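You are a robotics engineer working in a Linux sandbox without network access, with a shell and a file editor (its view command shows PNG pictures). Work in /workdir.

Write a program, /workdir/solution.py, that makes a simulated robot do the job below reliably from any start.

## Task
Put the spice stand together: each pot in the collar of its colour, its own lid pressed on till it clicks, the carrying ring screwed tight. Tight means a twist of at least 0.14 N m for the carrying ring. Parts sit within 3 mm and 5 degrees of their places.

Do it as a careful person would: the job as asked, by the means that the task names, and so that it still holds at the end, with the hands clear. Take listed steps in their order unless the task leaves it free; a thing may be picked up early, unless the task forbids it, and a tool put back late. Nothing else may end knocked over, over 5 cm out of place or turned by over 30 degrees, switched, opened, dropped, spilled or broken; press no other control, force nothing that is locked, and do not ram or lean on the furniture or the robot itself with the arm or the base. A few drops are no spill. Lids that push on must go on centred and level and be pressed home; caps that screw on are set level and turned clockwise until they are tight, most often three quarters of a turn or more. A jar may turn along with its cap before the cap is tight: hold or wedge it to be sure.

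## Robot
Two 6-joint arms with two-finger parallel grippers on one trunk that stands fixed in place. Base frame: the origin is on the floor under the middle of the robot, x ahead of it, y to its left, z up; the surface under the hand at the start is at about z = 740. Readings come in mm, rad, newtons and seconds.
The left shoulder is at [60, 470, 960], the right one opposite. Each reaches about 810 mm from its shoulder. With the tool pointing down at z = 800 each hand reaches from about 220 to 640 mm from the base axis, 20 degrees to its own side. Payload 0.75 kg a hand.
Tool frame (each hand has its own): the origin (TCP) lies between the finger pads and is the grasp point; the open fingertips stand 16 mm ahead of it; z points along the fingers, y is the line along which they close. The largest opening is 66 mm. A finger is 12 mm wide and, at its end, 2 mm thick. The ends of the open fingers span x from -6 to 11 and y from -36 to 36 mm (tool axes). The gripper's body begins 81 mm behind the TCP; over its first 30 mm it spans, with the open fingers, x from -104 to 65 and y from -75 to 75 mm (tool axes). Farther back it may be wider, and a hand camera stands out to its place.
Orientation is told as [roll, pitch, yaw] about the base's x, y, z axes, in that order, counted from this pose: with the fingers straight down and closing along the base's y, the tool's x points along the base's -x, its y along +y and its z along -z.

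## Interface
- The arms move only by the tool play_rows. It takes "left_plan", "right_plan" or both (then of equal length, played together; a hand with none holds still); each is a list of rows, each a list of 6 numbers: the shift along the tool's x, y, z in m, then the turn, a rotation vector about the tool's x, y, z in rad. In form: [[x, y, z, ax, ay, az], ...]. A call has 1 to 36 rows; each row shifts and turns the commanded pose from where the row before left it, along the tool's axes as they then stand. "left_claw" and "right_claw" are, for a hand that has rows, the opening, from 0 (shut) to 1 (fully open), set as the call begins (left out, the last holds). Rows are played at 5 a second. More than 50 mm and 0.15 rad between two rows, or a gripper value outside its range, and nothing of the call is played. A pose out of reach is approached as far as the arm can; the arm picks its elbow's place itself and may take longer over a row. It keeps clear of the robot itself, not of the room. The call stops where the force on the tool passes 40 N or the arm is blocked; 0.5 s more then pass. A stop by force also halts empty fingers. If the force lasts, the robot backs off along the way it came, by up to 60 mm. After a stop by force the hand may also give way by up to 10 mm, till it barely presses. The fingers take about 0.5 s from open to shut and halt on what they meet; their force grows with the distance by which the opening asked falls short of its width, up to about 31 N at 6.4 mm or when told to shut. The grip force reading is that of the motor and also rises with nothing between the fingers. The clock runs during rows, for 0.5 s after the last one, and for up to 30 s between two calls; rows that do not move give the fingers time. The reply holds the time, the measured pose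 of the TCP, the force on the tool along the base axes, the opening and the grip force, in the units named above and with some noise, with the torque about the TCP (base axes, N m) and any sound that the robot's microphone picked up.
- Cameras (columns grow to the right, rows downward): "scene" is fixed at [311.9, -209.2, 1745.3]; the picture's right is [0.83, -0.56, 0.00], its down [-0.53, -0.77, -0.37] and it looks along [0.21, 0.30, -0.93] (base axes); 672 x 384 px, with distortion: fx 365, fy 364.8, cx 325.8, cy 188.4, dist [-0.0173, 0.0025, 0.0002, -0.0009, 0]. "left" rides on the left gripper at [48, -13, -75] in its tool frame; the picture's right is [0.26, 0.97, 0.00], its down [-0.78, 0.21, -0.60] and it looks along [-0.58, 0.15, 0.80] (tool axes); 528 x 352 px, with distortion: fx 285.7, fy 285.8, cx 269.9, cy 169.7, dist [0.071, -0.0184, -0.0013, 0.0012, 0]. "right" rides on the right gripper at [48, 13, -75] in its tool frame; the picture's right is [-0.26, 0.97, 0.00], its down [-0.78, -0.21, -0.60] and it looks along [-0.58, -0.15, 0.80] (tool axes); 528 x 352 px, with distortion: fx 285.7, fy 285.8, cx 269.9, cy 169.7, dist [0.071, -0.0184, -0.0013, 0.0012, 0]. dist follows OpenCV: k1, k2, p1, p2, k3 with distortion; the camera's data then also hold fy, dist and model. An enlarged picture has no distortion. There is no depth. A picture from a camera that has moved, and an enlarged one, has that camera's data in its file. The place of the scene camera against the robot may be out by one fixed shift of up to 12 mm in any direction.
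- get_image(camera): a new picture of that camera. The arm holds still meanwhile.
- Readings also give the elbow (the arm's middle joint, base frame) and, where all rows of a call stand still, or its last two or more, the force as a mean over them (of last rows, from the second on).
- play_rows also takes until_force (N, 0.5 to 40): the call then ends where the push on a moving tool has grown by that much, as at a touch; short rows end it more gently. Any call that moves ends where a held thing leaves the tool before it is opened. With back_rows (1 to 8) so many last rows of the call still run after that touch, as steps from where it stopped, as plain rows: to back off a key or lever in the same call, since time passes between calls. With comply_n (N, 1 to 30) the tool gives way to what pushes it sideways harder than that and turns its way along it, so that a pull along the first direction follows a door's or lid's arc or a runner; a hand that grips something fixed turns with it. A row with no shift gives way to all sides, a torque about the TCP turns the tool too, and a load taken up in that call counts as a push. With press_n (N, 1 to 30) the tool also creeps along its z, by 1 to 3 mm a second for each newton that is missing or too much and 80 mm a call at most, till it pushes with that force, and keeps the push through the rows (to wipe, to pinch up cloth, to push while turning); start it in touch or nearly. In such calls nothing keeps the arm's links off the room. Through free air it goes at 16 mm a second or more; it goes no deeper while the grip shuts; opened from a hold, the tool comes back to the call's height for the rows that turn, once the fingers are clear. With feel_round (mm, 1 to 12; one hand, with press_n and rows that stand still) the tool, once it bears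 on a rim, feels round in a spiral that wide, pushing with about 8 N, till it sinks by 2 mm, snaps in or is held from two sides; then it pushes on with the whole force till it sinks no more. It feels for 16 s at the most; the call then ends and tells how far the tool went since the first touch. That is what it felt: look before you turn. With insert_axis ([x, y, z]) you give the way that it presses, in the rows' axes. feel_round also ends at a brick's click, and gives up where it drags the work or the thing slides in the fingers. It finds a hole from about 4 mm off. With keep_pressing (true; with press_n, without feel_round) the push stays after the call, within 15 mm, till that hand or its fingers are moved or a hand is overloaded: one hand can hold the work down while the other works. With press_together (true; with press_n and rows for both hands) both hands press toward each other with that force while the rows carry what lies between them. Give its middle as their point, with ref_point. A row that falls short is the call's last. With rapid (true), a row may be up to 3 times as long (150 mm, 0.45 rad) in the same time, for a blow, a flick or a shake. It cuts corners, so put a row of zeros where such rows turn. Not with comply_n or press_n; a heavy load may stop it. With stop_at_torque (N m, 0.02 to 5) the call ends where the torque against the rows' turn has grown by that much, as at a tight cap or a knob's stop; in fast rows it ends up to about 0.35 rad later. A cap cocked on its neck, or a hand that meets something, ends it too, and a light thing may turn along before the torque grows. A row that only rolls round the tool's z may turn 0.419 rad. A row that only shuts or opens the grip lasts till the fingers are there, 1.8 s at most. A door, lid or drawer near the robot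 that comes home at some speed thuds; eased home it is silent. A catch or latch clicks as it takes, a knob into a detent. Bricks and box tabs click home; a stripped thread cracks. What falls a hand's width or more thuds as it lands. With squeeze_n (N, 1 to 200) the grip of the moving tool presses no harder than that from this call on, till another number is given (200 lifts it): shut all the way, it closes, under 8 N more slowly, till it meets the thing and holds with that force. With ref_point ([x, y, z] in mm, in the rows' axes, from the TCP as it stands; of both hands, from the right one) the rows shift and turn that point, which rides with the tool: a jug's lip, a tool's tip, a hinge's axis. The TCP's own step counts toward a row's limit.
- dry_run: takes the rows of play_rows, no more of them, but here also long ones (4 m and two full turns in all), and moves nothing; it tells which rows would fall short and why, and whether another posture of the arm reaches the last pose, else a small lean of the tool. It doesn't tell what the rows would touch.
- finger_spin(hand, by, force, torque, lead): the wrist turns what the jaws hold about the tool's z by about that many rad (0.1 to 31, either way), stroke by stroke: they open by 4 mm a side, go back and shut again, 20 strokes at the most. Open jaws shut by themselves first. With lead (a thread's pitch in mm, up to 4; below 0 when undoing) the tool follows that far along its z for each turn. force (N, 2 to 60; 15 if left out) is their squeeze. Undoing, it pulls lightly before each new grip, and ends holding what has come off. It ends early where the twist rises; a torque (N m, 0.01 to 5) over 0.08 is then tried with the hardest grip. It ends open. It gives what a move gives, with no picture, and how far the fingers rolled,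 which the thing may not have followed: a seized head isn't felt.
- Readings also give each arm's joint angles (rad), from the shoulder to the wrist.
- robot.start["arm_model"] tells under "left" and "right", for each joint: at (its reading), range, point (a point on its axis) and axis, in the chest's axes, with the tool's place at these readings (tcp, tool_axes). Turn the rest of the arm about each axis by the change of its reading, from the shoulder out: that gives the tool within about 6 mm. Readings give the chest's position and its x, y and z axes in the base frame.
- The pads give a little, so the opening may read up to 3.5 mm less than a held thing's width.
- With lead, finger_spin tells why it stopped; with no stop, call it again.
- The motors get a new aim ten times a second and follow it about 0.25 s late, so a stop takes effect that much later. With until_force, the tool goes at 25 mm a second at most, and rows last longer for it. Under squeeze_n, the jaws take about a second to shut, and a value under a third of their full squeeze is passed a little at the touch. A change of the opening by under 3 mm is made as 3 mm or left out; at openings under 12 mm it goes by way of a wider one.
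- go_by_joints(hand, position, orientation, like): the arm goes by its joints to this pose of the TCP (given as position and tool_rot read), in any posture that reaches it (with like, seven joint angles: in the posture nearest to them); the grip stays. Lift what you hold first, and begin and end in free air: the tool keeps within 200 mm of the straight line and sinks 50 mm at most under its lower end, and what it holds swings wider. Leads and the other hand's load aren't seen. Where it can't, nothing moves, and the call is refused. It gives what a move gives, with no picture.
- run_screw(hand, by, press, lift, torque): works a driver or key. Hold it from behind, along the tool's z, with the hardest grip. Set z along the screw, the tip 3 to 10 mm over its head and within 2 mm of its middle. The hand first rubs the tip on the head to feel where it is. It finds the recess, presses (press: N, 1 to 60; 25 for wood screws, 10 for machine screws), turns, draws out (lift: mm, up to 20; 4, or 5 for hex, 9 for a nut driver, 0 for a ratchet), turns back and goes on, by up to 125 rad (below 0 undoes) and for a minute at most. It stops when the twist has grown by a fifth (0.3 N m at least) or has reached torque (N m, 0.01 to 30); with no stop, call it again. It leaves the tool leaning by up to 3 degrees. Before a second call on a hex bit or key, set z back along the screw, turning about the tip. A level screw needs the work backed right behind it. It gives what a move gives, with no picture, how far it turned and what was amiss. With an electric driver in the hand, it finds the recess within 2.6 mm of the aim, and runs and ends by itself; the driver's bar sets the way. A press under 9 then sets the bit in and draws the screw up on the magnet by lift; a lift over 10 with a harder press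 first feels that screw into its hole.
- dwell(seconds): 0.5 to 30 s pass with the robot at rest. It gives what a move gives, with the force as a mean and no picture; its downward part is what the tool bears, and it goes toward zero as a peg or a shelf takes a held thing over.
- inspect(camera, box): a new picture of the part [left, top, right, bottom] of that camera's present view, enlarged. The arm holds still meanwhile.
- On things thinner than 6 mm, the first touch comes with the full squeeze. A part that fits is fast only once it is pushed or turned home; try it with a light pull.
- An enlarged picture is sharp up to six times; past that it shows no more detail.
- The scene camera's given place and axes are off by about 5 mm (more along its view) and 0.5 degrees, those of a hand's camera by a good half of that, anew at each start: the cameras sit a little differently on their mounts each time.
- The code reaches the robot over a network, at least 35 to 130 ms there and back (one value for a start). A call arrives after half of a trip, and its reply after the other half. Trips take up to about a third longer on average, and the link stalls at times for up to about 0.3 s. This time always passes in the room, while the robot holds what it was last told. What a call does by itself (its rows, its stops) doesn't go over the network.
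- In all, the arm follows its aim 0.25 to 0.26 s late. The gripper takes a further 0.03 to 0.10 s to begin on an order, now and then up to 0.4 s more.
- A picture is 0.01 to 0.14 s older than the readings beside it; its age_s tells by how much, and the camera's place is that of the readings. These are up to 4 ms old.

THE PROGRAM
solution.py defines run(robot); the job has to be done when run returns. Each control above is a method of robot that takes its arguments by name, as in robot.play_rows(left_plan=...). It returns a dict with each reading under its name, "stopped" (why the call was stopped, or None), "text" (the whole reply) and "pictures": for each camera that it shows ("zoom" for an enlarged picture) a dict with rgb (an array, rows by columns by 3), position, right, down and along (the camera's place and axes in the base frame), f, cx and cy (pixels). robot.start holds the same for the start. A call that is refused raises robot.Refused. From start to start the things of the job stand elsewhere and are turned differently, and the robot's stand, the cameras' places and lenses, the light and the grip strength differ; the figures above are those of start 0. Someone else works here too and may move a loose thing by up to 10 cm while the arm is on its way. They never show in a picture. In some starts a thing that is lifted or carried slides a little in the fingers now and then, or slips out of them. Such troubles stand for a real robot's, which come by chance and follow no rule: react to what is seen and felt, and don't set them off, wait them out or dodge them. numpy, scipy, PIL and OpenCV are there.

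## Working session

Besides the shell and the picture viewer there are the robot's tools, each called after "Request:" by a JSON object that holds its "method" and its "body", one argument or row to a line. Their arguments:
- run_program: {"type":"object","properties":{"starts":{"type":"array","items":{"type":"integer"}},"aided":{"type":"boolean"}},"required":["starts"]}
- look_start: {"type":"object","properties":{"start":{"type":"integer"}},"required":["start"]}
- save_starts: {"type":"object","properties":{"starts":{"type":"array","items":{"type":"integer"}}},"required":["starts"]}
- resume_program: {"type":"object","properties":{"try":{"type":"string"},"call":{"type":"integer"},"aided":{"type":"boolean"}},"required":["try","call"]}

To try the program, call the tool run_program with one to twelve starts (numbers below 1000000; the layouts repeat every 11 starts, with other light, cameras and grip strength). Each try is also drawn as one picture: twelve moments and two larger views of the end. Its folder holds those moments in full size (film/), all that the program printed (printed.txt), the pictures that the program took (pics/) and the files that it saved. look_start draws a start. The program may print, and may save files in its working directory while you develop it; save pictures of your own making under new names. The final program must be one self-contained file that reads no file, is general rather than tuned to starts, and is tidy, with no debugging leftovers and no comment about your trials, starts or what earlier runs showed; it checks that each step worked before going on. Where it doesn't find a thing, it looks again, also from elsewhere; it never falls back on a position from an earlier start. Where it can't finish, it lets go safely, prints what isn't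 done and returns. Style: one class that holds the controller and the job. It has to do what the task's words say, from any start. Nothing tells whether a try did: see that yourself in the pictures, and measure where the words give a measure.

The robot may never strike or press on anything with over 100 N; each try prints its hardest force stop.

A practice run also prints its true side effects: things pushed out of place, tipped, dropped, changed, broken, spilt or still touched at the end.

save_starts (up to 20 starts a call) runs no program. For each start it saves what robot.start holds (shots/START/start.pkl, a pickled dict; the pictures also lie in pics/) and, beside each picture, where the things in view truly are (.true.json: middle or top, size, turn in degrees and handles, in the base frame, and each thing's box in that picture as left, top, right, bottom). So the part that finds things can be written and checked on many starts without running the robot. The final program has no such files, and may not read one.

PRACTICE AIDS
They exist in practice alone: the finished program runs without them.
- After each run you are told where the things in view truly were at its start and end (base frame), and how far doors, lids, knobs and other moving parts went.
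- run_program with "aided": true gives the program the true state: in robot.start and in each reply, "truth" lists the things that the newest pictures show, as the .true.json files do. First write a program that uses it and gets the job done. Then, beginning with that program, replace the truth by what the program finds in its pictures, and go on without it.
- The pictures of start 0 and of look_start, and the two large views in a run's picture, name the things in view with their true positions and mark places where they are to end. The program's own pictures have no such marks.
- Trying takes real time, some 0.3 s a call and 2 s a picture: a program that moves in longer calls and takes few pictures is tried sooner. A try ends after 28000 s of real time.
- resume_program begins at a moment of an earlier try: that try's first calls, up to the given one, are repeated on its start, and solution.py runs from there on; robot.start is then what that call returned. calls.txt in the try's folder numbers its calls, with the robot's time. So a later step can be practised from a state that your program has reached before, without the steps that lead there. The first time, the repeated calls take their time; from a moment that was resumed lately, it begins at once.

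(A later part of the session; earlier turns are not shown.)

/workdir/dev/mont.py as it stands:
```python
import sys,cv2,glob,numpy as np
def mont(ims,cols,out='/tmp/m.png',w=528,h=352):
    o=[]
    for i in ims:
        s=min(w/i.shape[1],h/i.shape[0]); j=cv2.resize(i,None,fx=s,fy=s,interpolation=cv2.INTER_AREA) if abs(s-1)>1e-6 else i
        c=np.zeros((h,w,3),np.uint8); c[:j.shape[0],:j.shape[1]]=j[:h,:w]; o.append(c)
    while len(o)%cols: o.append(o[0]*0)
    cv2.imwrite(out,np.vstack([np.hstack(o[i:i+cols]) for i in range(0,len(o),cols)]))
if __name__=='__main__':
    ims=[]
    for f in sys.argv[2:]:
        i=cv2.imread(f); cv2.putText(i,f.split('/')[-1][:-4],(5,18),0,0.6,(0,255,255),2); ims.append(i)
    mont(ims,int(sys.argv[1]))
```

Request:
{"method": "run_program", "body": {
  "starts": [10],
  "aided": true
}}

```text
start 10: the program ran to its end; ended at 966 s after 706 calls; force stops 0; side effects: none; picture: runs/031_start10/film.png
truly, at the start (base frame, mm): round spice stand middle [539.0, 115.0, 766.0], turned -94.0 degrees; red spice pot middle [685.0, 129.0, 769.0], turned -101.0 degrees; green spice pot middle [639.0, 295.0, 769.0], turned 63.0 degrees; blue spice pot middle [594.0, -108.0, 769.0], turned -92.0 degrees; white spice pot middle [540.0, 461.0, 769.0], turned 80.0 degrees; red pot lid middle [422.0, 401.0, 764.0], turned 105.0 degrees; green pot lid middle [486.0, -50.0, 764.0], turned -23.0 degrees; blue pot lid middle [472.0, 294.0, 764.0], turned -25.0 degrees; white pot lid middle [443.0, -219.0, 764.0], turned -134.0 degrees; carrying ring middle [654.0, -149.0, 759.0], turned -24.0 degrees; grey felt board middle [549.0, 139.0, 750.0], turned -92.0 degrees
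truly, at the end (base frame, mm): round spice stand middle [516.0, 131.0, 766.0], turned -93.0 degrees; red spice pot middle [557.0, 169.0, 777.0], turned -162.0 degrees; green spice pot middle [553.0, 90.0, 777.0], turned 72.0 degrees; blue spice pot middle [474.0, 94.0, 777.0], turned -6.0 degrees; white spice pot middle [478.0, 172.0, 777.0], turned 44.0 degrees; red pot lid middle [422.0, 401.0, 764.0], turned 105.0 degrees; green pot lid middle [553.0, 90.0, 805.0], turned 19.0 degrees; blue pot lid middle [474.0, 94.0, 805.0], turned 18.0 degrees; white pot lid middle [478.0, 172.0, 805.0], turned -77.0 degrees; carrying ring middle [322.0, 0.0, 789.0], turned -61.0 degrees
SURVEY True #25 lost: []
ADV blue pot ok seated #80 161
   !! 128 play_rows 189.5 ['stopped in row 8 (left hand): the held thing left the tool; the commanded pose is now the measured one']
ADV red pot FAILED  #113 190
SURVEY True #154 lost: []
ADV green pot ok seated #156 275
ADV white pot ok seated #194 313
   !! 240 play_rows 338.3 ['stopped in row 6 (left hand): the held thing left the tool; the commanded pose is now the measured one']
ADV red pot FAILED  #225 338
SURVEY True #266 lost: ['red pot']
SURVEY True #288 lost: ['red pot']
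SURVEY True #310 lost: ['red pot']
SURVEY True #332 lost: ['red pot']
SURVEY True #354 lost: ['red pot']
ADV blue lid ok seated #354 504
ADV green lid ok seated #385 551
ADV white lid ok  #421 589
   t91 #472 l _held<look white lid 0.47 e35 [-3.  -0.1  5.4] tilt 1.6
ADV white lid ok seated #447 652
ADV ring ok  #497 688
ADV ring FAILED  #519 711
SURVEY True #565 lost: ['red pot']
   t107 #568 l <locate ring 0.34 e11 [17.9 19.6 -9.5] tilt 24.9
   t108 #570 l <locate ring 0.31 e3 [-15.    5.    9.6] tilt 27.7
SURVEY True #593 lost: ['red pot']
   t110 #595 l <locate ring 0.32 e6 [ -0.7  26.6 -11.3] tilt 24.7
   t111 #597 l <locate ring 0.32 e3 [22.3 -2.4 -5.5] tilt 10.1
SURVEY True #620 lost: ['red pot']
   t113 #622 l <locate ring 0.31 e7 [-6.9 33.7  1.3] tilt 24.0
   t114 #624 l <locate ring 0.32 e4 [19.2 -1.1 -4. ] tilt 11.3
SURVEY True #647 lost: ['red pot']
   t116 #649 l <locate ring 0.33 e10 [  1.3  25.6 -12.5] tilt 25.2
   t117 #651 l <locate ring 0.32 e3 [21.3 -2.4 -5. ] tilt 10.3
SURVEY True #674 lost: ['red pot']
   t119 #676 l <locate ring 0.33 e7 [  1.7  24.9 -12.7] tilt 24.9
   t120 #678 l <locate ring 0.30 e3 [ 6.5  3.1 -4.1] tilt 24.2
SURVEY True #701 lost: ['red pot']
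   t122 #703 l <locate ring 0.32 e8 [ -1.9  26.9 -10.9] tilt 24.3
   t123 #705 l <locate ring 0.31 e3 [ 8.6  2.5 -5.4] tilt 23.5
```

```bash
cd /workdir && sed -n 1,175p runs/031_start10/detail.txt | cut -c1-220
```

```text
   t0 #25 s <find_stand stand 0.77 e1174 [-3.2 -2.1 16.9] tilt 0.2
SURVEY True #25 lost: []
    [('p', [583.0, -108.0, 771.0], 0), ('p', [674.0, 129.0, 774.0], 0), ('p', [628.0, 294.0, 775.0], 0), ('p', [533.0, 464.0, 765.0], 0), ('l', [463.0, 296.0, 762.0], 0), ('l', [475.0, -49.0, 765.0], 0), ('l', [414.0, 40
   t1 #27 l rate_mount<calibrate fingers 0.95 e63 [-3.7 -1.2 -5. ] tilt 170.6
   t2 #28 l <calibrate stand 0.68 e770 [ 8.2  2.3 -3.4] tilt 1.9
   t3 #30 l <calibrate stand 0.67 e723 [0.1 0.3 0.3] tilt 0.1
   t4 #32 l <calibrate stand 0.69 e775 [-0.3 -0.  -0.2] tilt 0.0
cal left True [-0.4 -0.3  0.5  0.4 -1.7  0. ] [-1.6  0.4 -0.4] [3.6 0.8 4.9]
   t5 #35 r rate_mount<calibrate fingers 0.97 e65 [  0.4  -3.3 -11.3] tilt 155.6
   t6 #36 r <calibrate stand 0.72 e733 [ 1.   0.4 -2.7] tilt 1.0
   t7 #38 r <calibrate stand 0.72 e707 [-0.2 -0.1 -0.1] tilt 0.2
   t8 #40 r <calibrate stand 0.72 e744 [-0.   0.3 -0.6] tilt 0.3
cal right True [-0.  -0.1  0.1  0.4 -0.9 -0.9] [-0.5 -1.5 -0.1] [-0.6  3.  11.2]
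checkpoint 41
   t9 #43 r <locate lid 0.65 e124 [14.2 -1.   0.8] tilt 0.3
   t10 #45 r <locate pot 0.81 e234 [14.3 -0.2 -3.3] tilt 0.8
   t11 #47 r <locate ring 0.76 e169 [13.1 -0.   1.1] tilt 95.6
   t12 #49 r <locate lid 0.83 e188 [12.6 -0.9 -0.8] tilt 0.3
   t13 #52 l <locate pot 0.73 e185 [15.8  0.4 -5.2] tilt 0.9
   t14 #54 l <locate pot 0.77 e213 [13.9  2.  -7.3] tilt 1.0
   t15 #56 l <locate lid 0.82 e189 [ 9.9 -0.4  1.7] tilt 0.4
   t16 #58 l <locate lid 0.82 e185 [ 9.  -2.   3.7] tilt 0.2
   t17 #60 l <locate pot 0.81 e220 [ 8.4 -1.6  3.1] tilt 0.3
collars ['white', 'red', 'green', 'blue'] [[5.0, 2.0, -6.0], [48.0, -18.0, -29.0], [-18.0, 30.0, -12.0], [-21.0, -7.0, 28.0]]
    blue pot True [ 595.4 -107.4  768.2] tilt 0 [[-10.  -7.  17.]] [2.6]
    red pot True [688.7 129.4 769.1] tilt 0 [[ 65. -25. -40.]] [4.5]
    green pot True [640.8 296.  768.1] tilt 0 [[-13.  29. -16.]] [3.]
    white pot True [541.  462.7 768.1] tilt 0 [[ 15.   3. -18.]] [3.1]
    blue lid True [471.9 295.6 763.7] tilt 0 [[-21.  -8.  29.]] [20.3]
    green lid True [487.1 -49.5 764.2] tilt 0 [[-15.  32. -14.]] [20.4]
    red lid True [422.  402.4 763.3] tilt 0 [[ 62. -21. -39.]] [20.2]
    white lid True [ 444.9 -218.4  764.4] tilt 0 [[ 2.  0. -2.]] [20.4]
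    ring True [ 656.6 -147.5  757. ] tilt 96 [] []
   t18 #62 l <locate stand 0.66 e643 [0.  0.2 0.3] tilt 0.4
   t19 #65 l <grip stand 0.71 e401 [-0.4  1.   0.4] tilt 0.3
gripped stand left cost 2.4 tilt 10 w 5.3 miss [0.4 0.6 0.8] [ 0.2  0.1 -0. ] F [-4.8  1.7  3.6] call 74
   t20 #79 l <locate stand 0.71 e406 [ 0.4 -0.5 -0.4] tilt 0.2
checkpoint 80
   t21 #83 r <locate blue pot 0.82 e234 [-0.  -0.2  0. ] tilt 0.6
   t22 #86 r <grip blue pot 0.80 e193 [-2.8  1.8 -0.7] tilt 0.6
gripped blue pot right cost 6.2 tilt 35 w 46.5 miss [0.8 0.2 1.2] [ 0.1 -0.1  0.3] F [0.2 2.1 3.6] call 89
   t23 #91 r _held<lift blue pot 0.88 e128 [ 1.8 -0.6  0.6] tilt 0.9
   t24 #94 r <look stand 0.75 e169 [-1.6 -1.8 -0.7] tilt 0.3
   t25 #95 r _held<look blue pot 0.83 e114 [-0.  -0.4  0.3] tilt 1.6
   t26 #97 r <look stand 0.79 e139 [ 0.3  0.  -0.8] tilt 0.8
   t27 #98 r _held<look blue pot 0.85 e119 [ 0.1  0.  -0.1] tilt 0.3
   hover [ 0.2 -0.3 17.2] F [-4.4 -6.5  1. ] Mz 0.0 w 46.5  105
   down [ 1.1 -1.9  7.2] F [2.7 0.9 1.7] Mz 0.04 w 46.5  106
   t28 #111 r <confirm stand 0.82 e267 [-0.   0.1  0.4] tilt 0.1
   t29 #112 r <confirm blue pot 0.76 e172 [-0.2 -0.7  0.1] tilt 0.2
   seat pot [-0.2 -0.6  0.1] 0.0 [0. 0. 0.] F [10.1  9.6 -2.8] Mz -0.04 w 65.4  112
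ADV blue pot ok seated #80 161
checkpoint 113
   t30 #117 l <locate red pot 0.72 e181 [-0.5 -0.3 -0.3] tilt 0.6
   t31 #120 l <grip red pot 0.80 e216 [-3.1  0.1  0.5] tilt 0.2
gripped red pot left cost 9.3 tilt 40 w 47.1 miss [0.5 0.2 0.4] [-0.2 -0.2  0.4] F [-3.5  3.2  2.3] call 127
   !! 128 play_rows 189.5 ['stopped in row 8 (left hand): the held thing left the tool; the commanded pose is now the measured one']
ADV red pot FAILED  #113 190
checkpoint 132
   t32 #154 s <find_stand stand 0.77 e1247 [ 0.  -0.1  0.6] tilt 0.2
SURVEY True #154 lost: []
    [('p', [686.0, 132.0, 766.0], 0), ('p', [641.0, 295.0, 768.0], 0), ('p', [541.0, 462.0, 768.0], 0), ('l', [472.0, 295.0, 764.0], 0), ('l', [487.0, -50.0, 764.0], 0), ('l', [422.0, 401.0, 763.0], 0), ('l', [444.0, -21
   t33 #156 l <locate red pot 0.75 e197 [-0.  -2.   2.7] tilt 0.5
collars ['white', 'red', 'green', 'blue'] [[5.0, 2.0, -7.0], [46.0, -17.0, -28.0], [-17.0, 29.0, -12.0], [-17.0, -6.0, 23.0]]
    red pot True [685.3 130.4 768.3] tilt 0 [[ 65. -24. -41.]] [4.2]
    green pot True [640.8 295.3 768. ] tilt 0 [[-13.  29. -16.]] [3.]
    white pot True [541.1 461.6 768. ] tilt 0 [[ 15.   3. -18.]] [3.1]
    blue lid True [472.2 294.6 763.6] tilt 0 [[-21.  -8.  29.]] [20.3]
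    green lid True [486.7 -49.9 764.1] tilt 0 [[-15.  32. -14.]] [20.4]
    red lid True [422.2 401.2 763.1] tilt 0 [[ 62. -21. -39.]] [20.2]
    white lid True [ 443.8 -218.2  764.3] tilt 0 [[ 2.  0. -2.]] [20.4]
    ring True [ 655.9 -148.2  757.1] tilt 96 [] []
   t34 #158 l <locate green pot 0.80 e226 [-0.2 -0.2 -0.1] tilt 0.7
   t35 #161 l <grip green pot 0.85 e158 [-0.7  0.4  1.2] tilt 0.7
gripped green pot left cost 2.6 tilt 15 w 47.1 miss [ 2.1 -0.6  8. ] [-0.1 -0.2  0. ] F [ 2.  -0.8 -2.4] call 176
   t36 #178 l _held<lift green pot 0.80 e103 [ 0.1 -1.1  3.1] tilt 1.5
   t37 #180 l <look stand 0.65 e335 [-0.3 -0.1 -0.2] tilt 0.3
   t38 #181 l _held<look green pot 0.81 e105 [ 0.1 -0.1  0.2] tilt 0.3
   t39 #183 l <look stand 0.64 e374 [-0.1  0.3  0.3] tilt 0.1
   t40 #184 l _held<look green pot 0.86 e107 [ 0.  -0.2  0.2] tilt 0.5
   hover [-0.4 -0.2 17.3] F [ 2.1 -1.7  1.7] Mz 0.03 w 47.1  185
   down [ 0.4 -0.8  9.1] F [ 1.8 -1.4  1. ] Mz 0.0 w 47.1  186
   down [ 0.2 -0.8  7.4] F [ 3.  -2.3  1.8] Mz -0.04 w 47.1  187
   t41 #192 l <confirm stand 0.64 e593 [ 0.1 -0.1 -0.1] tilt 0.2
   t42 #193 l <confirm green pot 0.86 e159 [-0.4  0.2  0.1] tilt 0.5
   seat pot [-0.6  0.3  0. ] 0.0 [0. 0. 0.] F [-0.3  0.1 -3. ] Mz -0.01 w 66.0  193
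ADV green pot ok seated #156 275
checkpoint 194
   t43 #196 l <locate white pot 0.83 e233 [-0.1 -0.4 -0.9] tilt 0.2
   t44 #199 l <grip white pot 0.88 e242 [0.4 0.2 1. ] tilt 0.2
gripped white pot left cost 1.8 tilt 5 w 46.5 miss [-0.8  0.7  1.8] [-0.  -0.3 -0.1] F [ 0.2 -0.3 -0.3] call 204
   t45 #206 l _held<lift white pot 0.80 e163 [-0.3 -0.1  0.8] tilt 0.2
   t46 #208 l <look stand 0.73 e398 [-0.1 -0.3 -0.8] tilt 0.3
   t47 #209 l _held<look white pot 0.76 e154 [-0.  -0.1 -0.2] tilt 0.5
   t48 #211 l <look stand 0.74 e415 [ 0.  -0.2  0.1] tilt 0.2
   t49 #212 l _held<look white pot 0.71 e142 [0.  0.2 0.1] tilt 0.6
   hover [ 0.4  0.2 14.1] F [-9.4  6.5 -0.1] Mz -0.04 w 46.5  217
   down [-0.4  0.1  7.6] F [ 0.6 -1.6  1.4] Mz -0.01 w 46.5  218
   t50 #223 l <confirm stand 0.73 e758 [ 0.1  0.3 -0.1] tilt 0.1
   t51 #224 l <confirm white pot 0.82 e214 [-0.1 -0.3  0. ] tilt 0.1
   seat pot [-0.1 -0.5  0. ] 0.0 [0. 0. 0.] F [ 9.5 -6.4 -2.3] Mz -0.04 w 65.7  224
ADV white pot ok seated #194 313
checkpoint 225
   t52 #227 l <locate red pot 0.76 e200 [ 0.3 -0.5  0.5] tilt 0.5
   t53 #230 l <grip red pot 0.71 e167 [-1.5  0.4  0.5] tilt 0.3
gripped red pot left cost 9.1 tilt 40 w 46.5 miss [-0.6 -1.1  1.2] [-0.   0.2 -0.1] F [-12.    5.5   2.5] call 234
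   t54 #236 l _held<lift red pot 0.78 e104 [ 0.4 -0.2  0.6] tilt 1.3
   t55 #238 l <look stand 0.75 e448 [ 0.4  0.3 -0.1] tilt 0.1
   t56 #239 l _held<look red pot 0.73 e93 [-0.2 -0.2 -0.3] tilt 1.1
   !! 240 play_rows 338.3 ['stopped in row 6 (left hand): the held thing left the tool; the commanded pose is now the measured one']
ADV red pot FAILED  #225 338
checkpoint 244
   t57 #266 s <find_stand stand 0.80 e1390 [ 0.  -0.1  0.7] tilt 0.2
SURVEY True #266 lost: ['red pot']
    [('l', [473.0, 294.0, 764.0], 0), ('l', [487.0, -50.0, 764.0], 0), ('l', [423.0, 401.0, 764.0], 0), ('l', [444.0, -219.0, 764.0], 0), ('r', [656.0, -149.0, 757.0], 96)]
checkpoint 267
   t58 #288 s <find_stand stand 0.77 e1403 [ 0.1 -0.1  0.5] tilt 0.1
SURVEY True #288 lost: ['red pot']
    [('l', [473.0, 294.0, 764.0], 0), ('l', [487.0, -50.0, 764.0], 0), ('l', [423.0, 401.0, 764.0], 0), ('l', [444.0, -219.0, 764.0], 0), ('r', [656.0, -149.0, 757.0], 96)]
checkpoint 289
   t59 #310 s <find_stand stand 0.77 e1405 [ 0.1 -0.1  0.4] tilt 0.1
SURVEY True #310 lost: ['red pot']
    [('l', [473.0, 294.0, 764.0], 0), ('l', [487.0, -50.0, 764.0], 0), ('l', [423.0, 401.0, 764.0], 0), ('l', [444.0, -219.0, 764.0], 0), ('r', [656.0, -149.0, 757.0], 96)]
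checkpoint 311
   t60 #332 s <find_stand stand 0.77 e1412 [ 0.1 -0.1  0.3] tilt 0.1
SURVEY True #332 lost: ['red pot']
    [('l', [473.0, 294.0, 764.0], 0), ('l', [487.0, -50.0, 764.0], 0), ('l', [423.0, 401.0, 764.0], 0), ('l', [444.0, -219.0, 764.0], 0), ('r', [656.0, -149.0, 757.0], 96)]
checkpoint 333
   t61 #354 s <find_stand stand 0.77 e1406 [ 0.1 -0.1  0.2] tilt 0.1
SURVEY True #354 lost: ['red pot']
    [('l', [473.0, 294.0, 764.0], 0), ('l', [487.0, -50.0, 764.0], 0), ('l', [423.0, 401.0, 764.0], 0), ('l', [444.0, -219.0, 764.0], 0), ('r', [656.0, -149.0, 757.0], 96)]
   t62 #356 l <locate blue lid 0.83 e196 [ 0.7 -0.5  0.4] tilt 0.3
   t63 #359 l <grip blue lid 0.87 e209 [ 0.1 -0.   0.1] tilt 0.1
gripped blue lid left cost 0.8 tilt 5 w 13.6 miss [-0.4 -0.2  0.8] [-0.2  0.3  0.3] F [ 2.5 -1.   9.4] call 362
   t64 #364 l _held<lift blue lid 0.84 e114 [-0.  -0.3  0.4] tilt 0.2
   t65 #366 l <look stand 0.79 e480 [ 0.3 -0.3  0.3] tilt 0.4
   t66 #367 l _held<look blue lid 0.78 e104 [-0.   0.  -0.1] tilt 0.8
   t67 #369 l <look stand 0.78 e455 [-0.1  0.1  0.2] tilt 0.2
   t68 #370 l _held<look blue lid 0.67 e86 [0.  0.  0.1] tilt 0.6
   hover [ 0.3  0.5 11.5] F [ 12.1 -10.2  -1.7] Mz -0.01 w 13.6  375
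   down [ 0.4 -0.1  2.2] F [ 1.  -0.9  1. ] Mz 0.02 w 13.6  376
   press [ 0.4 -0.1  2.2] F [ 1.  -0.9  1. ] Mz 0.02 w 13.6  376
   press [ 0.4 -0.1  1.3] F [-0.7 -0.9  9.2] Mz 0.02 w 13.6  377
   !! 378 play_rows 497.9 ['heard: snap']
   press [ 0.5 -0.1  0.2] F [ 3.3 -3.6 13.4] Mz 0.02 w 13.9 snap 378
   t69 #383 l <confirm stand 0.71 e645 [ 0.2 -0.1 -0.2] tilt 0.2
   t70 #384 l <confirm blue lid 0.85 e200 [-0.1  1.1  0.2] tilt 0.1
   seat lid [-0.3  1.2  0.2] 0.0 [0. 0. 0.] F [11.7 -8.6 -0.4] Mz 0.03 w 35.6 snap 384
ADV blue lid ok seated #354 504
checkpoint 385
   t71 #388 l <locate green lid 0.80 e175 [0.6 0.8 0.5] tilt 0.2
   t72 #391 l <grip green lid 0.83 e181 [-0.3 -0.   0.3] tilt 0.4
gripped green lid left cost 2.7 tilt 25 w 13.6 miss [ 0.1 -0.5  2.9] [-0.3 -0.1  0. ] F [  7.3 -11.1   0.2] call 402
   t73 #404 l _held<lift green lid 0.83 e104 [ 0.4  0.1 -0.5] tilt 1.1
   t74 #406 l <look stand 0.60 e206 [-0.2  0.7  0.7] tilt 0.2
   t75 #407 l _held<look green lid 0.84 e105 [-0. -0. -0.] tilt 0.5
   t76 #409 l <look stand 0.63 e176 [ 0.2 -0.2  0.2] tilt 0.1
   t77 #410 l _held<look green lid 0.85 e107 [0.  0.  0.2] tilt 0.3
   hover [-0.5 -0.1 12.2] F [ 1.7 -1.   2.4] Mz 0.08 w 13.6  411
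   down [-0.1  1.   1.4] F [-4.7  3.4  1.4] Mz 0.03 w 13.6  412
   press [-0.1  1.   1.4] F [-4.7  3.4  1.4] Mz 0.03 w 13.6  412
   press [-0.   0.3  0.5] F [1.7 1.  8.2] Mz 0.03 w 13.6  413
   !! 414 play_rows 544.4 ['heard: snap']
   press [-0.1 -0.2 -0.2] F [10.7 -6.6 13.2] Mz -0.04 w 13.9 snap 414
   t78 #419 l <confirm stand 0.72 e405 [-0.2  0.1 -0. ] tilt 0.1
   t79 #420 l <confirm green lid 0.81 e177 [-0.1 -0.4 -0.2] tilt 0.2
   seat lid [ 0.1 -0.4 -0.2] 0.0 [0. 0. 0.] F [ 2.2 -1.6 -3.9] Mz -0.05 w 35.6 snap 420
ADV green lid ok seated #385 551
checkpoint 421
   t80 #424 r <locate white lid 0.67 e136 [ 0.2 -0.4  0.6] tilt 0.1
   t81 #427 r <grip white lid 0.86 e205 [ 0.4 -0.1 -0.1] tilt 0.1
gripped white lid right cost 7.5 tilt 5 w 13.6 miss [-0.5 -0.4  0.8] [ 0.1 -0.  -0.1] F [ 7.4  3.1 -0.5] call 434
   t82 #436 r _held<lift white lid 0.79 e96 [-0.4  0.   0.7] tilt 0.0
   t83 #439 r _held<put_down white lid 0.78 e88 [-0.  0. -0.] tilt 0.1
   t84 #446 r <locate white lid 0.82 e174 [ 0.8  0.9 -0.4] tilt 0.2
```

View /workdir/runs/031_start10/film.png

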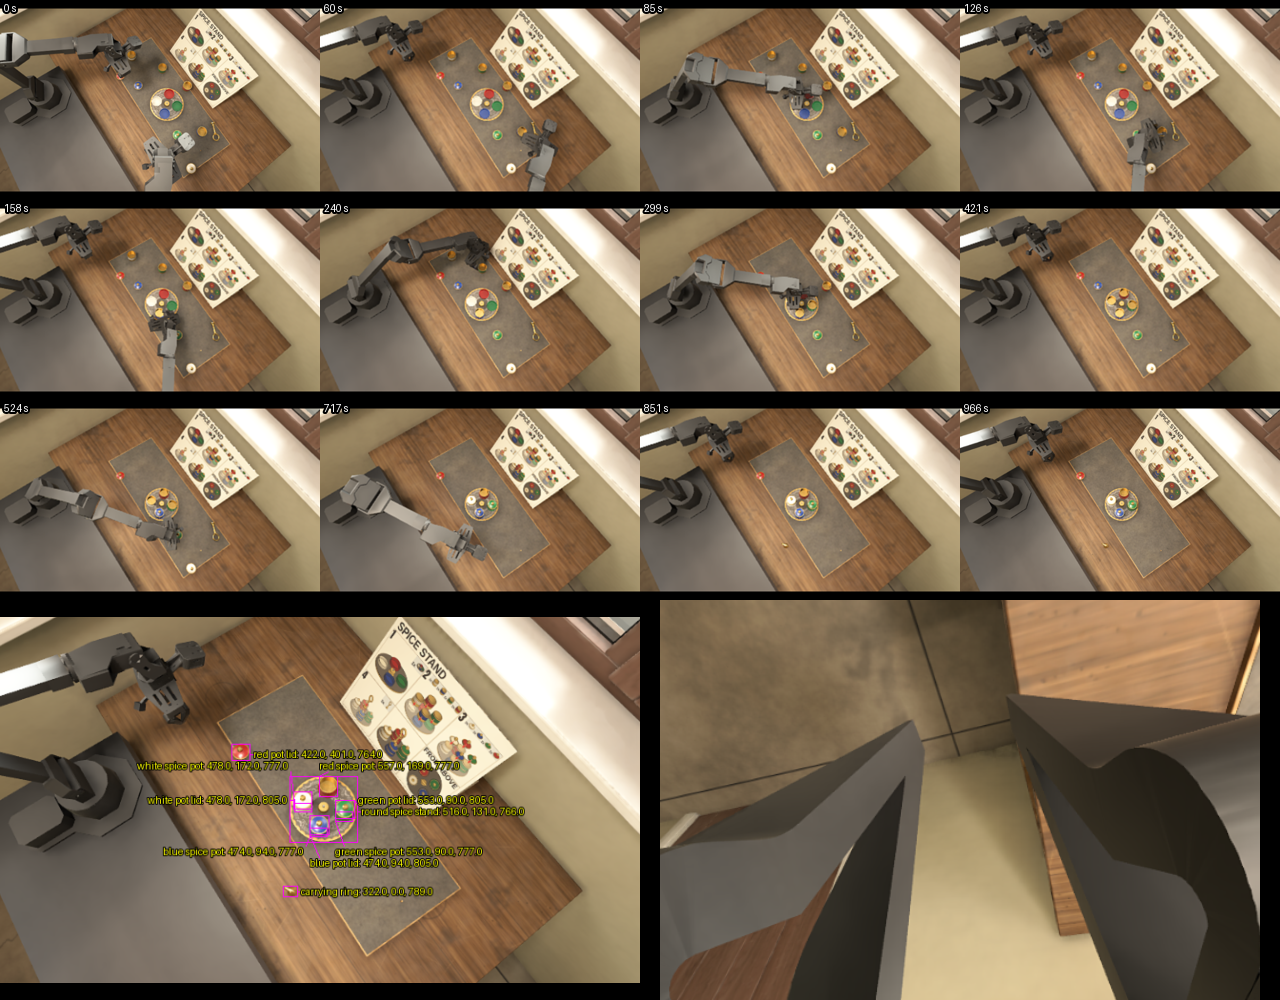

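```bash
cd /workdir && sed -n 176,232p runs/031_start10/detail.txt | cut -c1-220; sed -n '/^519 /,/^545 /p' runs/031_start10/joints.txt | cut -c1-250; python3 dev/mont.py 3 runs/031_start10/t{091,098,099,101,102,107}.jpg
```

```text
ADV white lid ok  #421 589
checkpoint 447
   t85 #451 l <locate white lid 0.76 e169 [-0.3  0.3 -0.4] tilt 0.4
   t86 #454 l <grip white lid 0.82 e186 [-0.  -0.4  0.1] tilt 0.2
gripped white lid left cost 0.7 tilt 5 w 13.9 miss [ 0.  -1.5  3.9] [-0.4 -0.   0.1] F [ 3.1 -6.5 -1.7] call 464
   t87 #466 l _held<lift white lid 0.74 e92 [-0.3  0.   0.7] tilt 0.5
   t88 #468 l <look stand 0.70 e388 [-0.3  0.2 -0.8] tilt 0.3
   t89 #469 l _held<look white lid 0.74 e96 [-0.   0.   0.1] tilt 0.8
   t90 #471 l <look stand 0.67 e315 [ 0.2 -0.2 -0.4] tilt 0.4
   t91 #472 l _held<look white lid 0.47 e35 [-3.  -0.1  5.4] tilt 1.6
   hover [-0.5 -0.9 11.4] F [10.6 -8.3 -2.2] Mz 0.0 w 13.9  479
   down [ 0.5 -0.7  7.3] F [-5.6  2.3  8.4] Mz 0.04 w 13.9  480
   down [ 0.5 -0.8  7.1] F [-6.9  2.6 10.1] Mz -0.01 w 13.9  481
   !! 482 play_rows 635.9 ['heard: snap']
   down [-0.  -0.8  6.3] F [-0.9 -0.8 12. ] Mz 0.04 w 13.9 snap 482
   down [-0.1 -0.6  6.1] F [-0.5 -1.6 16.1] Mz 0.02 w 13.9 snap 483
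   down [-0.2 -0.5  5.6] F [-0.3 -1.3 18.9] Mz 0.01 w 13.9 snap 484
   t92 #487 l <look stand 0.66 e294 [ 0.5 -0.3 -0.3] tilt 0.3
   t93 #488 l _held<look white lid 0.73 e100 [ 2.4  0.3 -4.6] tilt 1.1
   hover [-0.3 -0.4 10.8] F [11.3 -7.4 -3.9] Mz -0.06 w 13.9 snap 489
   down [-1.2  0.5  1. ] F [-1.7  1.8  4. ] Mz 0.01 w 13.9 snap 490
   press [-1.2  0.5  1. ] F [-1.7  1.8  4. ] Mz 0.01 w 13.9 snap 490
   t94 #495 l <confirm stand 0.62 e514 [-0.1 -0.1 -0.1] tilt 0.1
   t95 #496 l <confirm white lid 0.78 e192 [-0.8  0.3  0.8] tilt 0.1
   seat lid [-0.6  0.5  0.8] 0.0 [0. 0. 0.] F [ 8.  -4.2 -2.2] Mz 0.0 w 35.6 snap 496
ADV white lid ok seated #447 652
checkpoint 497
   t96 #501 r <locate ring 0.79 e179 [ 0.5 -0.4  0.8] tilt 95.4
   t97 #504 r <grip ring 0.74 e130 [-0.3  0.5  1.8] tilt 95.2
gripped ring right cost 18.0 tilt 50 w 8.1 miss [-0.2  0.1  0.7] [ 0.1 -0.1  0. ] F [-3.5 -2.1  3.8] call 507
   t98 #509 r _held<lift ring 0.68 e37 [-0.   0.1 -0. ] tilt 95.1
   t99 #512 r _held<put_down ring 0.74 e52 [ 0.3  0.3 -3.9] tilt 0.8
   t100 #518 r <locate ring 0.79 e137 [-1.4 -0.3 -1.9] tilt 0.2
ADV ring ok  #497 688
checkpoint 519
   t101 #523 l <locate ring 0.68 e131 [1.  0.5 1.7] tilt 0.2
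   t102 #526 l <grip ring 0.60 e77 [-0.   0.1 -0.4] tilt 0.5
gripped ring left cost 1.5 tilt 0 w 4.3 miss [-0.6 -0.5  0.5] [-0.1  0.1 -0.3] F [ 1.9 -1.1  6.3] call 529
   t103 #531 l _held<lift ring 0.57 e57 [ 3.5  3.9 -1.6] tilt 6.5
ADV ring FAILED  #519 711
   t104 #535 l _held<put_down ring 0.57 e57 [-0.5  0.8  2.1] tilt 0.5
   t105 #542 l <locate ring 0.58 e81 [ 0.6 -0.1 -1. ] tilt 0.1
checkpoint 543
   t106 #565 s <find_stand stand 0.75 e1473 [ 0.1 -0.1 -0.2] tilt 0.2
SURVEY True #565 lost: ['red pot']
    [('l', [423.0, 401.0, 764.0], 0), ('r', [768.0, 1.0, 800.0], 10)]
   t107 #568 l <locate ring 0.34 e11 [17.9 19.6 -9.5] tilt 24.9
   t108 #570 l <locate ring 0.31 e3 [-15.    5.    9.6] tilt 27.7
collars ['white', 'red', 'green', 'blue'] [[5.0, 2.0, -7.0], [46.0, -17.0, -28.0], [-17.0, 29.0, -12.0], [-17.0, -6.0, 23.0]]
    red pot False [560.3 170.4 808.4] tilt 0 [[ 0. -0. -0.]] [0.]
    red lid True [423.3 401.2 764. ] tilt 0 [[ 62. -21. -39.]] [20.2]
    ring False [768.2   0.8 800.2] tilt 10 [] []
checkpoint 571
   t109 #593 s <find_stand stand 0.75 e1475 [ 0.1 -0.1 -0.2] tilt 0.1
SURVEY True #593 lost: ['red pot']
    [('l', [423.0, 401.0, 764.0], 0), ('r', [771.0, -0.0, 801.0], 11)]
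   t110 #595 l <locate ring 0.32 e6 [ -0.7  26.6 -11.3] tilt 24.7
519 689.8 l wait<step_done<assemble aim [ 0.006 -0.245  2.078 -0.018  1.306  0.013] q [ 0.012 -0.253  2.089 -0.031  1.3    0.021] p [335.8 468.9 986.5] F [ 0.8 -1.5 -1.2] M [  5. -10.  -3.] w 35.6
520 693.9 r travel<park<take_turn<visit<grip<grip<ta aim [ 0.002 -0.271  2.065 -0.016  1.294  0.021] q [ 0.005 -0.232  2.061 -0.01   1.3    0.023] p [ 341.  -471.1  987.8] F [6.7 0.3 0.6] M [ 9. 21. -1.] w 26.0
521 694.9 l wait<take_turn<visit<grip<grip<take<adva aim [ 0.006 -0.245  2.078 -0.018  1.306  0.013] q [ 0.014 -0.253  2.089 -0.033  1.3    0.023] p [335.8 468.9 986.7] F [ 1.4 -0.9  0.2] M [4. 2. 0.] w 65.7
522 698.5 l travel<face<<genexpr><visit<grip<grip<ta aim [-1.066  0.487  1.533 -0.     0.994 -0.002] q [-1.065  0.469  1.546  0.016  0.993 -0.01 ] p [297.4  42.8 873.7] F [-3.7  6.8  1.2] M [13. 14.  0.] w 65.7
524 700.8 l wait<grip<grip<take<advance<advance<asse aim [-1.066  0.487  1.533 -0.     0.994 -0.002] q [-1.065  0.471  1.545  0.016  0.993 -0.01 ] p [297.6  42.1 873.7] F [-2.1  5.7  1.8] M [ 9.  8. -1.] w 61.7
525 703.8 l travel<grip<grip<take<advance<advance<as aim [-1.036  0.741  1.05  -0.02   1.387  1.324] q [-1.044  0.731  1.052 -0.     1.386  1.312] p [327.5   7.  879.6] F [-7.4  8.8 -0.8] M [-10. -11.   3.] w 61.7
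527 705.5 l glide<settle<grip<grip<take<advance<adva aim [-1.057  0.764  1.079 -0.028  1.34   1.301] q [-1.058  0.754  1.073 -0.007  1.346  1.293] p [320.2   1.7 862. ] F [1.  1.2 2.7] M [15.  5. -1.] w 61.7
528 707.1 l glide<settle<grip<grip<take<advance<adva aim [-1.057  0.796  1.116 -0.031  1.266  1.311] q [-1.058  0.785  1.11  -0.01   1.271  1.304] p [320.1   0.6 834.8] F [ 1.3 -1.4  2.7] M [15.  4. -1.] w 61.7
529 709.3 l wait<grip<grip<take<advance<advance<asse aim [-1.057  0.796  1.116 -0.031  1.266  1.311] q [-1.058  0.785  1.112 -0.012  1.267  1.304] p [319.8   0.1 834.3] F [ 1.9 -1.1  6.3] M [17.  6. -1.] w 4.3
530 711.3 l glide<lift<advance<advance<assemble aim [-1.057  0.68   1.008 -0.034  1.434  1.311] q [-1.059  0.716  1.014 -0.016  1.435  1.306] p [318.7   0.4 900.3] F [-0.4  0.5 -4.6] M [-17.  -7.  -1.] w 4.7
532 713.2 l glide<unload<assemble aim [-1.057  0.656  0.89  -0.036  1.575  1.311] q [-1.059  0.689  0.897 -0.019  1.571  1.307] p [317.9  -0.4 949.1] F [-0.4  1.  -4.6] M [-13. -11.   2.] w 4.7
533 716.8 l travel<put_down<unload<assemble aim [-1.058  0.588  1.182 -0.012  1.241  0.002] q [-1.063  0.62   1.183  0.005  1.241 -0.005] p [321.2   0.5 902.5] F [  7.1 -10.4  -1.8] M [11. 14. -2.] w 4.7
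534 718.4 l glide<put_down<unload<assemble aim [-1.057  0.688  1.248 -0.023  1.124  0.008] q [-1.063  0.679  1.239 -0.005  1.131 -0.003] p [319.7  -1.3 855.7] F [ 0.  -1.2  1.6] M [15.  6.  3.] w 4.7
536 719.8 l glide<settle<put_down<unload<assemble aim [-1.049  0.703  1.267 -0.013  1.082  0.01 ] q [-1.054  0.695  1.257 -0.     1.093 -0.002] p [325.1   1.2 842.2] F [ 0.7 -1.7  2.3] M [14. 14.  2.] w 4.7
537 721.4 l glide<settle<put_down<unload<assemble aim [-1.056  0.652  1.27  -0.014  1.079  0.011] q [-1.056  0.688  1.269 -0.     1.08   0.003] p [323.7   0.8 843.3] F [  6.3 -10.4  -3.1] M [11.  8.  1.] w 4.7
538 724.2 l glide<put_down<unload<assemble aim [-1.059  0.716  1.276 -0.014  1.059  0.005] q [-1.059  0.7    1.274  0.005  1.063 -0.005] p [323.1  -0.2 835.3] F [-0.1  2.   6.2] M [16. 12.  2.] w 4.7
539 726.8 l wait<let_go<put_down<unload<assemble aim [-1.059  0.716  1.276 -0.014  1.059  0.005] q [-1.059  0.7    1.274  0.009  1.063 -0.005] p [323.4   0.  835.2] F [ 1.9 -1.5  1.9] M [5. 6. 1.] w 61.4
540 728.4 l glide<let_go<put_down<unload<assemble aim [-1.059  0.615  1.265 -0.005  1.11  -0.002] q [-1.059  0.642  1.276  0.014  1.101 -0.009] p [323.1   2.  864.8] F [ 2.9 -4.9 -3.6] M [-13. -11.  -1.] w 61.4
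541 729.8 l glide<let_go<put_down<unload<assemble aim [-1.061  0.547  1.324 -0.016  1.142 -0.002] q [-1.063  0.579  1.316  0.002  1.141 -0.01 ] p [312.6  12.9 884.5] F [ 5.8 -9.2 -2.7] M [-13.  -8.  -2.] w 61.4
543 731.2 l wait<step_done<assemble aim [-1.061  0.547  1.324 -0.016  1.142 -0.002] q [-1.065  0.578  1.316  0.002  1.141 -0.01 ] p [312.3  13.1 884.8] F [ 5.7 -8.3 -1.4] M [-14.  -8.  -3.] w 61.4
544 734.8 l travel<park<survey<survey<assemble aim [ 0.009 -0.245  2.079 -0.031  1.308  0.011] q [ 0.019 -0.241  2.084 -0.047  1.302  0.026] p [336.6 467.8 984.8] F [ 7.1 -0.6  0.8] M [3. 2. 2.] w 61.4
566 761.8 l wait<take_turn<visit<check_parts<check_p aim [ 0.009 -0.245  2.079 -0.031  1.308  0.011] q [ 0.019 -0.25   2.091 -0.045  1.302  0.023] p [334.8 468.3 985.2] F [ 3.9  0.8 -1.3] M [-3. -4.  4.] w 65.4
567 766.0 l travel<face<<genexpr><visit<check_parts< aim [-0.589  1.065  0.694 -0.016  0.627 -0.   ] q [-0.586  1.054  0.691 -0.017  0.642  0.002] p [660.5  66.4 861.1] F [-12.5   8.7   1.2] M [12.  7. -2.] w 65.4
569 768.8 l travel<face<<genexpr><visit<check_parts< aim [-0.81   0.941  0.769  0.649  0.919 -0.508] q [-0.808  0.977  0.763  0.651  0.918 -0.506] p [594.9  42.8 885.6] F [  9.6 -10.4  -2.3] M [-15.   1.  -9.] w 65.4
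571 770.2 l wait<step_done<assemble aim [-0.81   0.941  0.769  0.649  0.919 -0.508] q [-0.81   0.976  0.763  0.651  0.92  -0.506] p [594.8  42.9 886.1] F [ 7.3 -7.8 -2.6] M [-15.  -1. -10.] w 65.4
572 774.2 l travel<park<survey<survey<assemble aim [ 0.004 -0.246  2.081 -0.016  1.305  0.001] q [ 0.01  -0.241  2.08  -0.03   1.3    0.01 ] p [338.  469.  985.8] F [ 7.2 -1.8  0.2] M [  4. -15.   3.] w 65.4
594 805.1 l travel<face<<genexpr><visit<check_parts< aim [-0.587  1.081  0.661 -0.002  0.646 -0.005] q [-0.586  1.075  0.654  0.003  0.661 -0.01 ] p [664.1  67.1 861.1] F [-12.4   8.9   1.5] M [ 6. 16. -1.] w 65.4
596 807.8 l travel<face<<genexpr><visit<check_parts< aim [-0.807  0.953  0.74   0.642  0.931 -0.49 ] q [-0.806  0.995  0.724  0.644  0.934 -0.49 ] p [598.7  42.4 887.2] F [ 10.3 -11.2  -2.3] M [-11.  -2. -13.] w 65.4
598 809.2 l wait<step_done<assemble aim [-0.807  0.953  0.74   0.642  0.931 -0.49 ] q [-0.806  0.995  0.724  0.644  0.934 -0.49 ] p [598.6  42.4 887.6] F [ 9.1 -8.9 -1.5] M [-9.  1. -6.] w 65.4
599 813.3 l travel<park<survey<survey<assemble aim [ 0.005 -0.251  2.088 -0.016  1.302  0.003] q [ 0.007 -0.248  2.094 -0.026  1.288  0.012] p [336.5 468.8 983.6] F [ 6.9 -0.9  1.2] M [  7. -16.  -1.] w 65.4
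621 842.7 l travel<face<<genexpr><visit<check_parts< aim [-0.585  1.077  0.659 -0.004  0.651 -0.004] q [-0.581  1.063  0.663 -0.003  0.656 -0.003] p [665.5  69.5 865.3] F [-12.7   9.2   0.7] M [-3. -3. -5.] w 65.4
623 845.4 l travel<face<<genexpr><visit<check_parts< aim [-0.807  0.957  0.732  0.643  0.94  -0.493] q [-0.806  0.993  0.724  0.646  0.946 -0.49 ] p [598.3  44.6 887.6] F [ 6.3 -6.4 -2.4] M [-14.  -4. -12.] w 65.4
625 846.9 l wait<step_done<assemble aim [-0.807  0.957  0.732  0.643  0.94  -0.493] q [-0.806  0.993  0.724  0.646  0.946 -0.49 ] p [598.   44.5 887.8] F [ 6.9 -6.3 -2.4] M [-11.   0.  -8.] w 65.4
626 850.9 l travel<park<survey<survey<assemble aim [ 0.004 -0.247  2.08  -0.015  1.304  0.001] q [ 0.01  -0.246  2.082 -0.028  1.3    0.016] p [337.  469.5 986.6] F [ 6.4  0.2 -0.2] M [  7. -18.   2.] w 65.4
648 881.1 l travel<face<<genexpr><visit<check_parts< aim [-0.587  1.079  0.661 -0.002  0.644 -0.009] q [-0.583  1.065  0.672 -0.     0.646 -0.01 ] p [664.6  68.3 862.4] F [-12.5   8.    1.6] M [ 5. 16.  1.] w 65.4
650 883.8 l travel<face<<genexpr><visit<check_parts< aim [-0.808  0.957  0.73   0.644  0.939 -0.495] q [-0.806  0.997  0.717  0.644  0.946 -0.489] p [599.   43.2 888.4] F [ 2.4 -2.7 -2.4] M [-13.  -5.  -8.] w 65.4
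652 885.2 l wait<step_done<assemble aim [-0.808  0.957  0.73   0.644  0.939 -0.495] q [-0.806  0.997  0.716  0.644  0.946 -0.489] p [599.   43.2 889.1] F [ 2.9 -2.9 -2.8] M [-14.  -3. -10.] w 65.4
653 889.2 l travel<park<survey<survey<assemble aim [ 0.004 -0.248  2.082 -0.014  1.303 -0.002] q [ 0.012 -0.246  2.082 -0.024  1.297  0.014] p [338.1 470.4 986.6] F [ 7.3 -0.5 -0.1] M [  8. -15.  -1.] w 65.4
675 919.0 l travel<face<<genexpr><visit<check_parts< aim [-0.589  1.078  0.661 -0.003  0.645 -0.01 ] q [-0.586  1.063  0.674 -0.003  0.648 -0.007] p [662.5  66.  861.9] F [-9.9  6.8  1.3] M [14. 11. -1.] w 65.4
677 921.7 l travel<face<<genexpr><visit<check_parts< aim [-0.809  0.958  0.729  0.644  0.938 -0.497] q [-0.806  0.991  0.724  0.646  0.939 -0.494] p [598.8  43.1 889.5] F [ 12.  -11.6  -2.3] M [-13.  -2. -12.] w 65.4
679 923.2 l wait<step_done<assemble aim [-0.809  0.958  0.729  0.644  0.938 -0.497] q [-0.806  0.991  0.724  0.646  0.939 -0.494] p [598.7  43.2 889.8] F [ 10.5 -10.6  -2.8] M [-11.   0.  -8.] w 65.4
680 927.2 l travel<park<survey<survey<assemble aim [ 0.003 -0.244  2.077 -0.014  1.306 -0.001] q [ 0.009 -0.241  2.08  -0.026  1.297  0.01 ] p [338.6 469.3 985.7] F [ 7.8 -0.8 -1.4] M [  7. -15.   1.] w 65.4
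702 958.2 l travel<face<<genexpr><visit<check_parts< aim [-0.588  1.082  0.659 -0.002  0.648 -0.007] q [-0.585  1.077  0.644 -0.002  0.667 -0.005] p [664.2  66.7 862.1] F [-9.   6.3  1.7] M [ 3. 19. -2.] w 65.4
704 960.9 l travel<face<<genexpr><visit<check_parts< aim [-0.808  0.952  0.739  0.645  0.93  -0.496] q [-0.805  0.99   0.73   0.644  0.929 -0.49 ] p [599.   42.5 888.5] F [ 10.9 -11.   -2. ] M [-15.  -1. -12.] w 65.4
706 965.6 l travel<park aim [ 0.003 -0.248  2.083 -0.013  1.304 -0.002] q [ 0.012 -0.244  2.084 -0.026  1.295  0.01 ] p [337.7 469.8 985.3] F [ 6.8 -1.3 -0.1] M [ 10. -15.   1.] w 65.4
```

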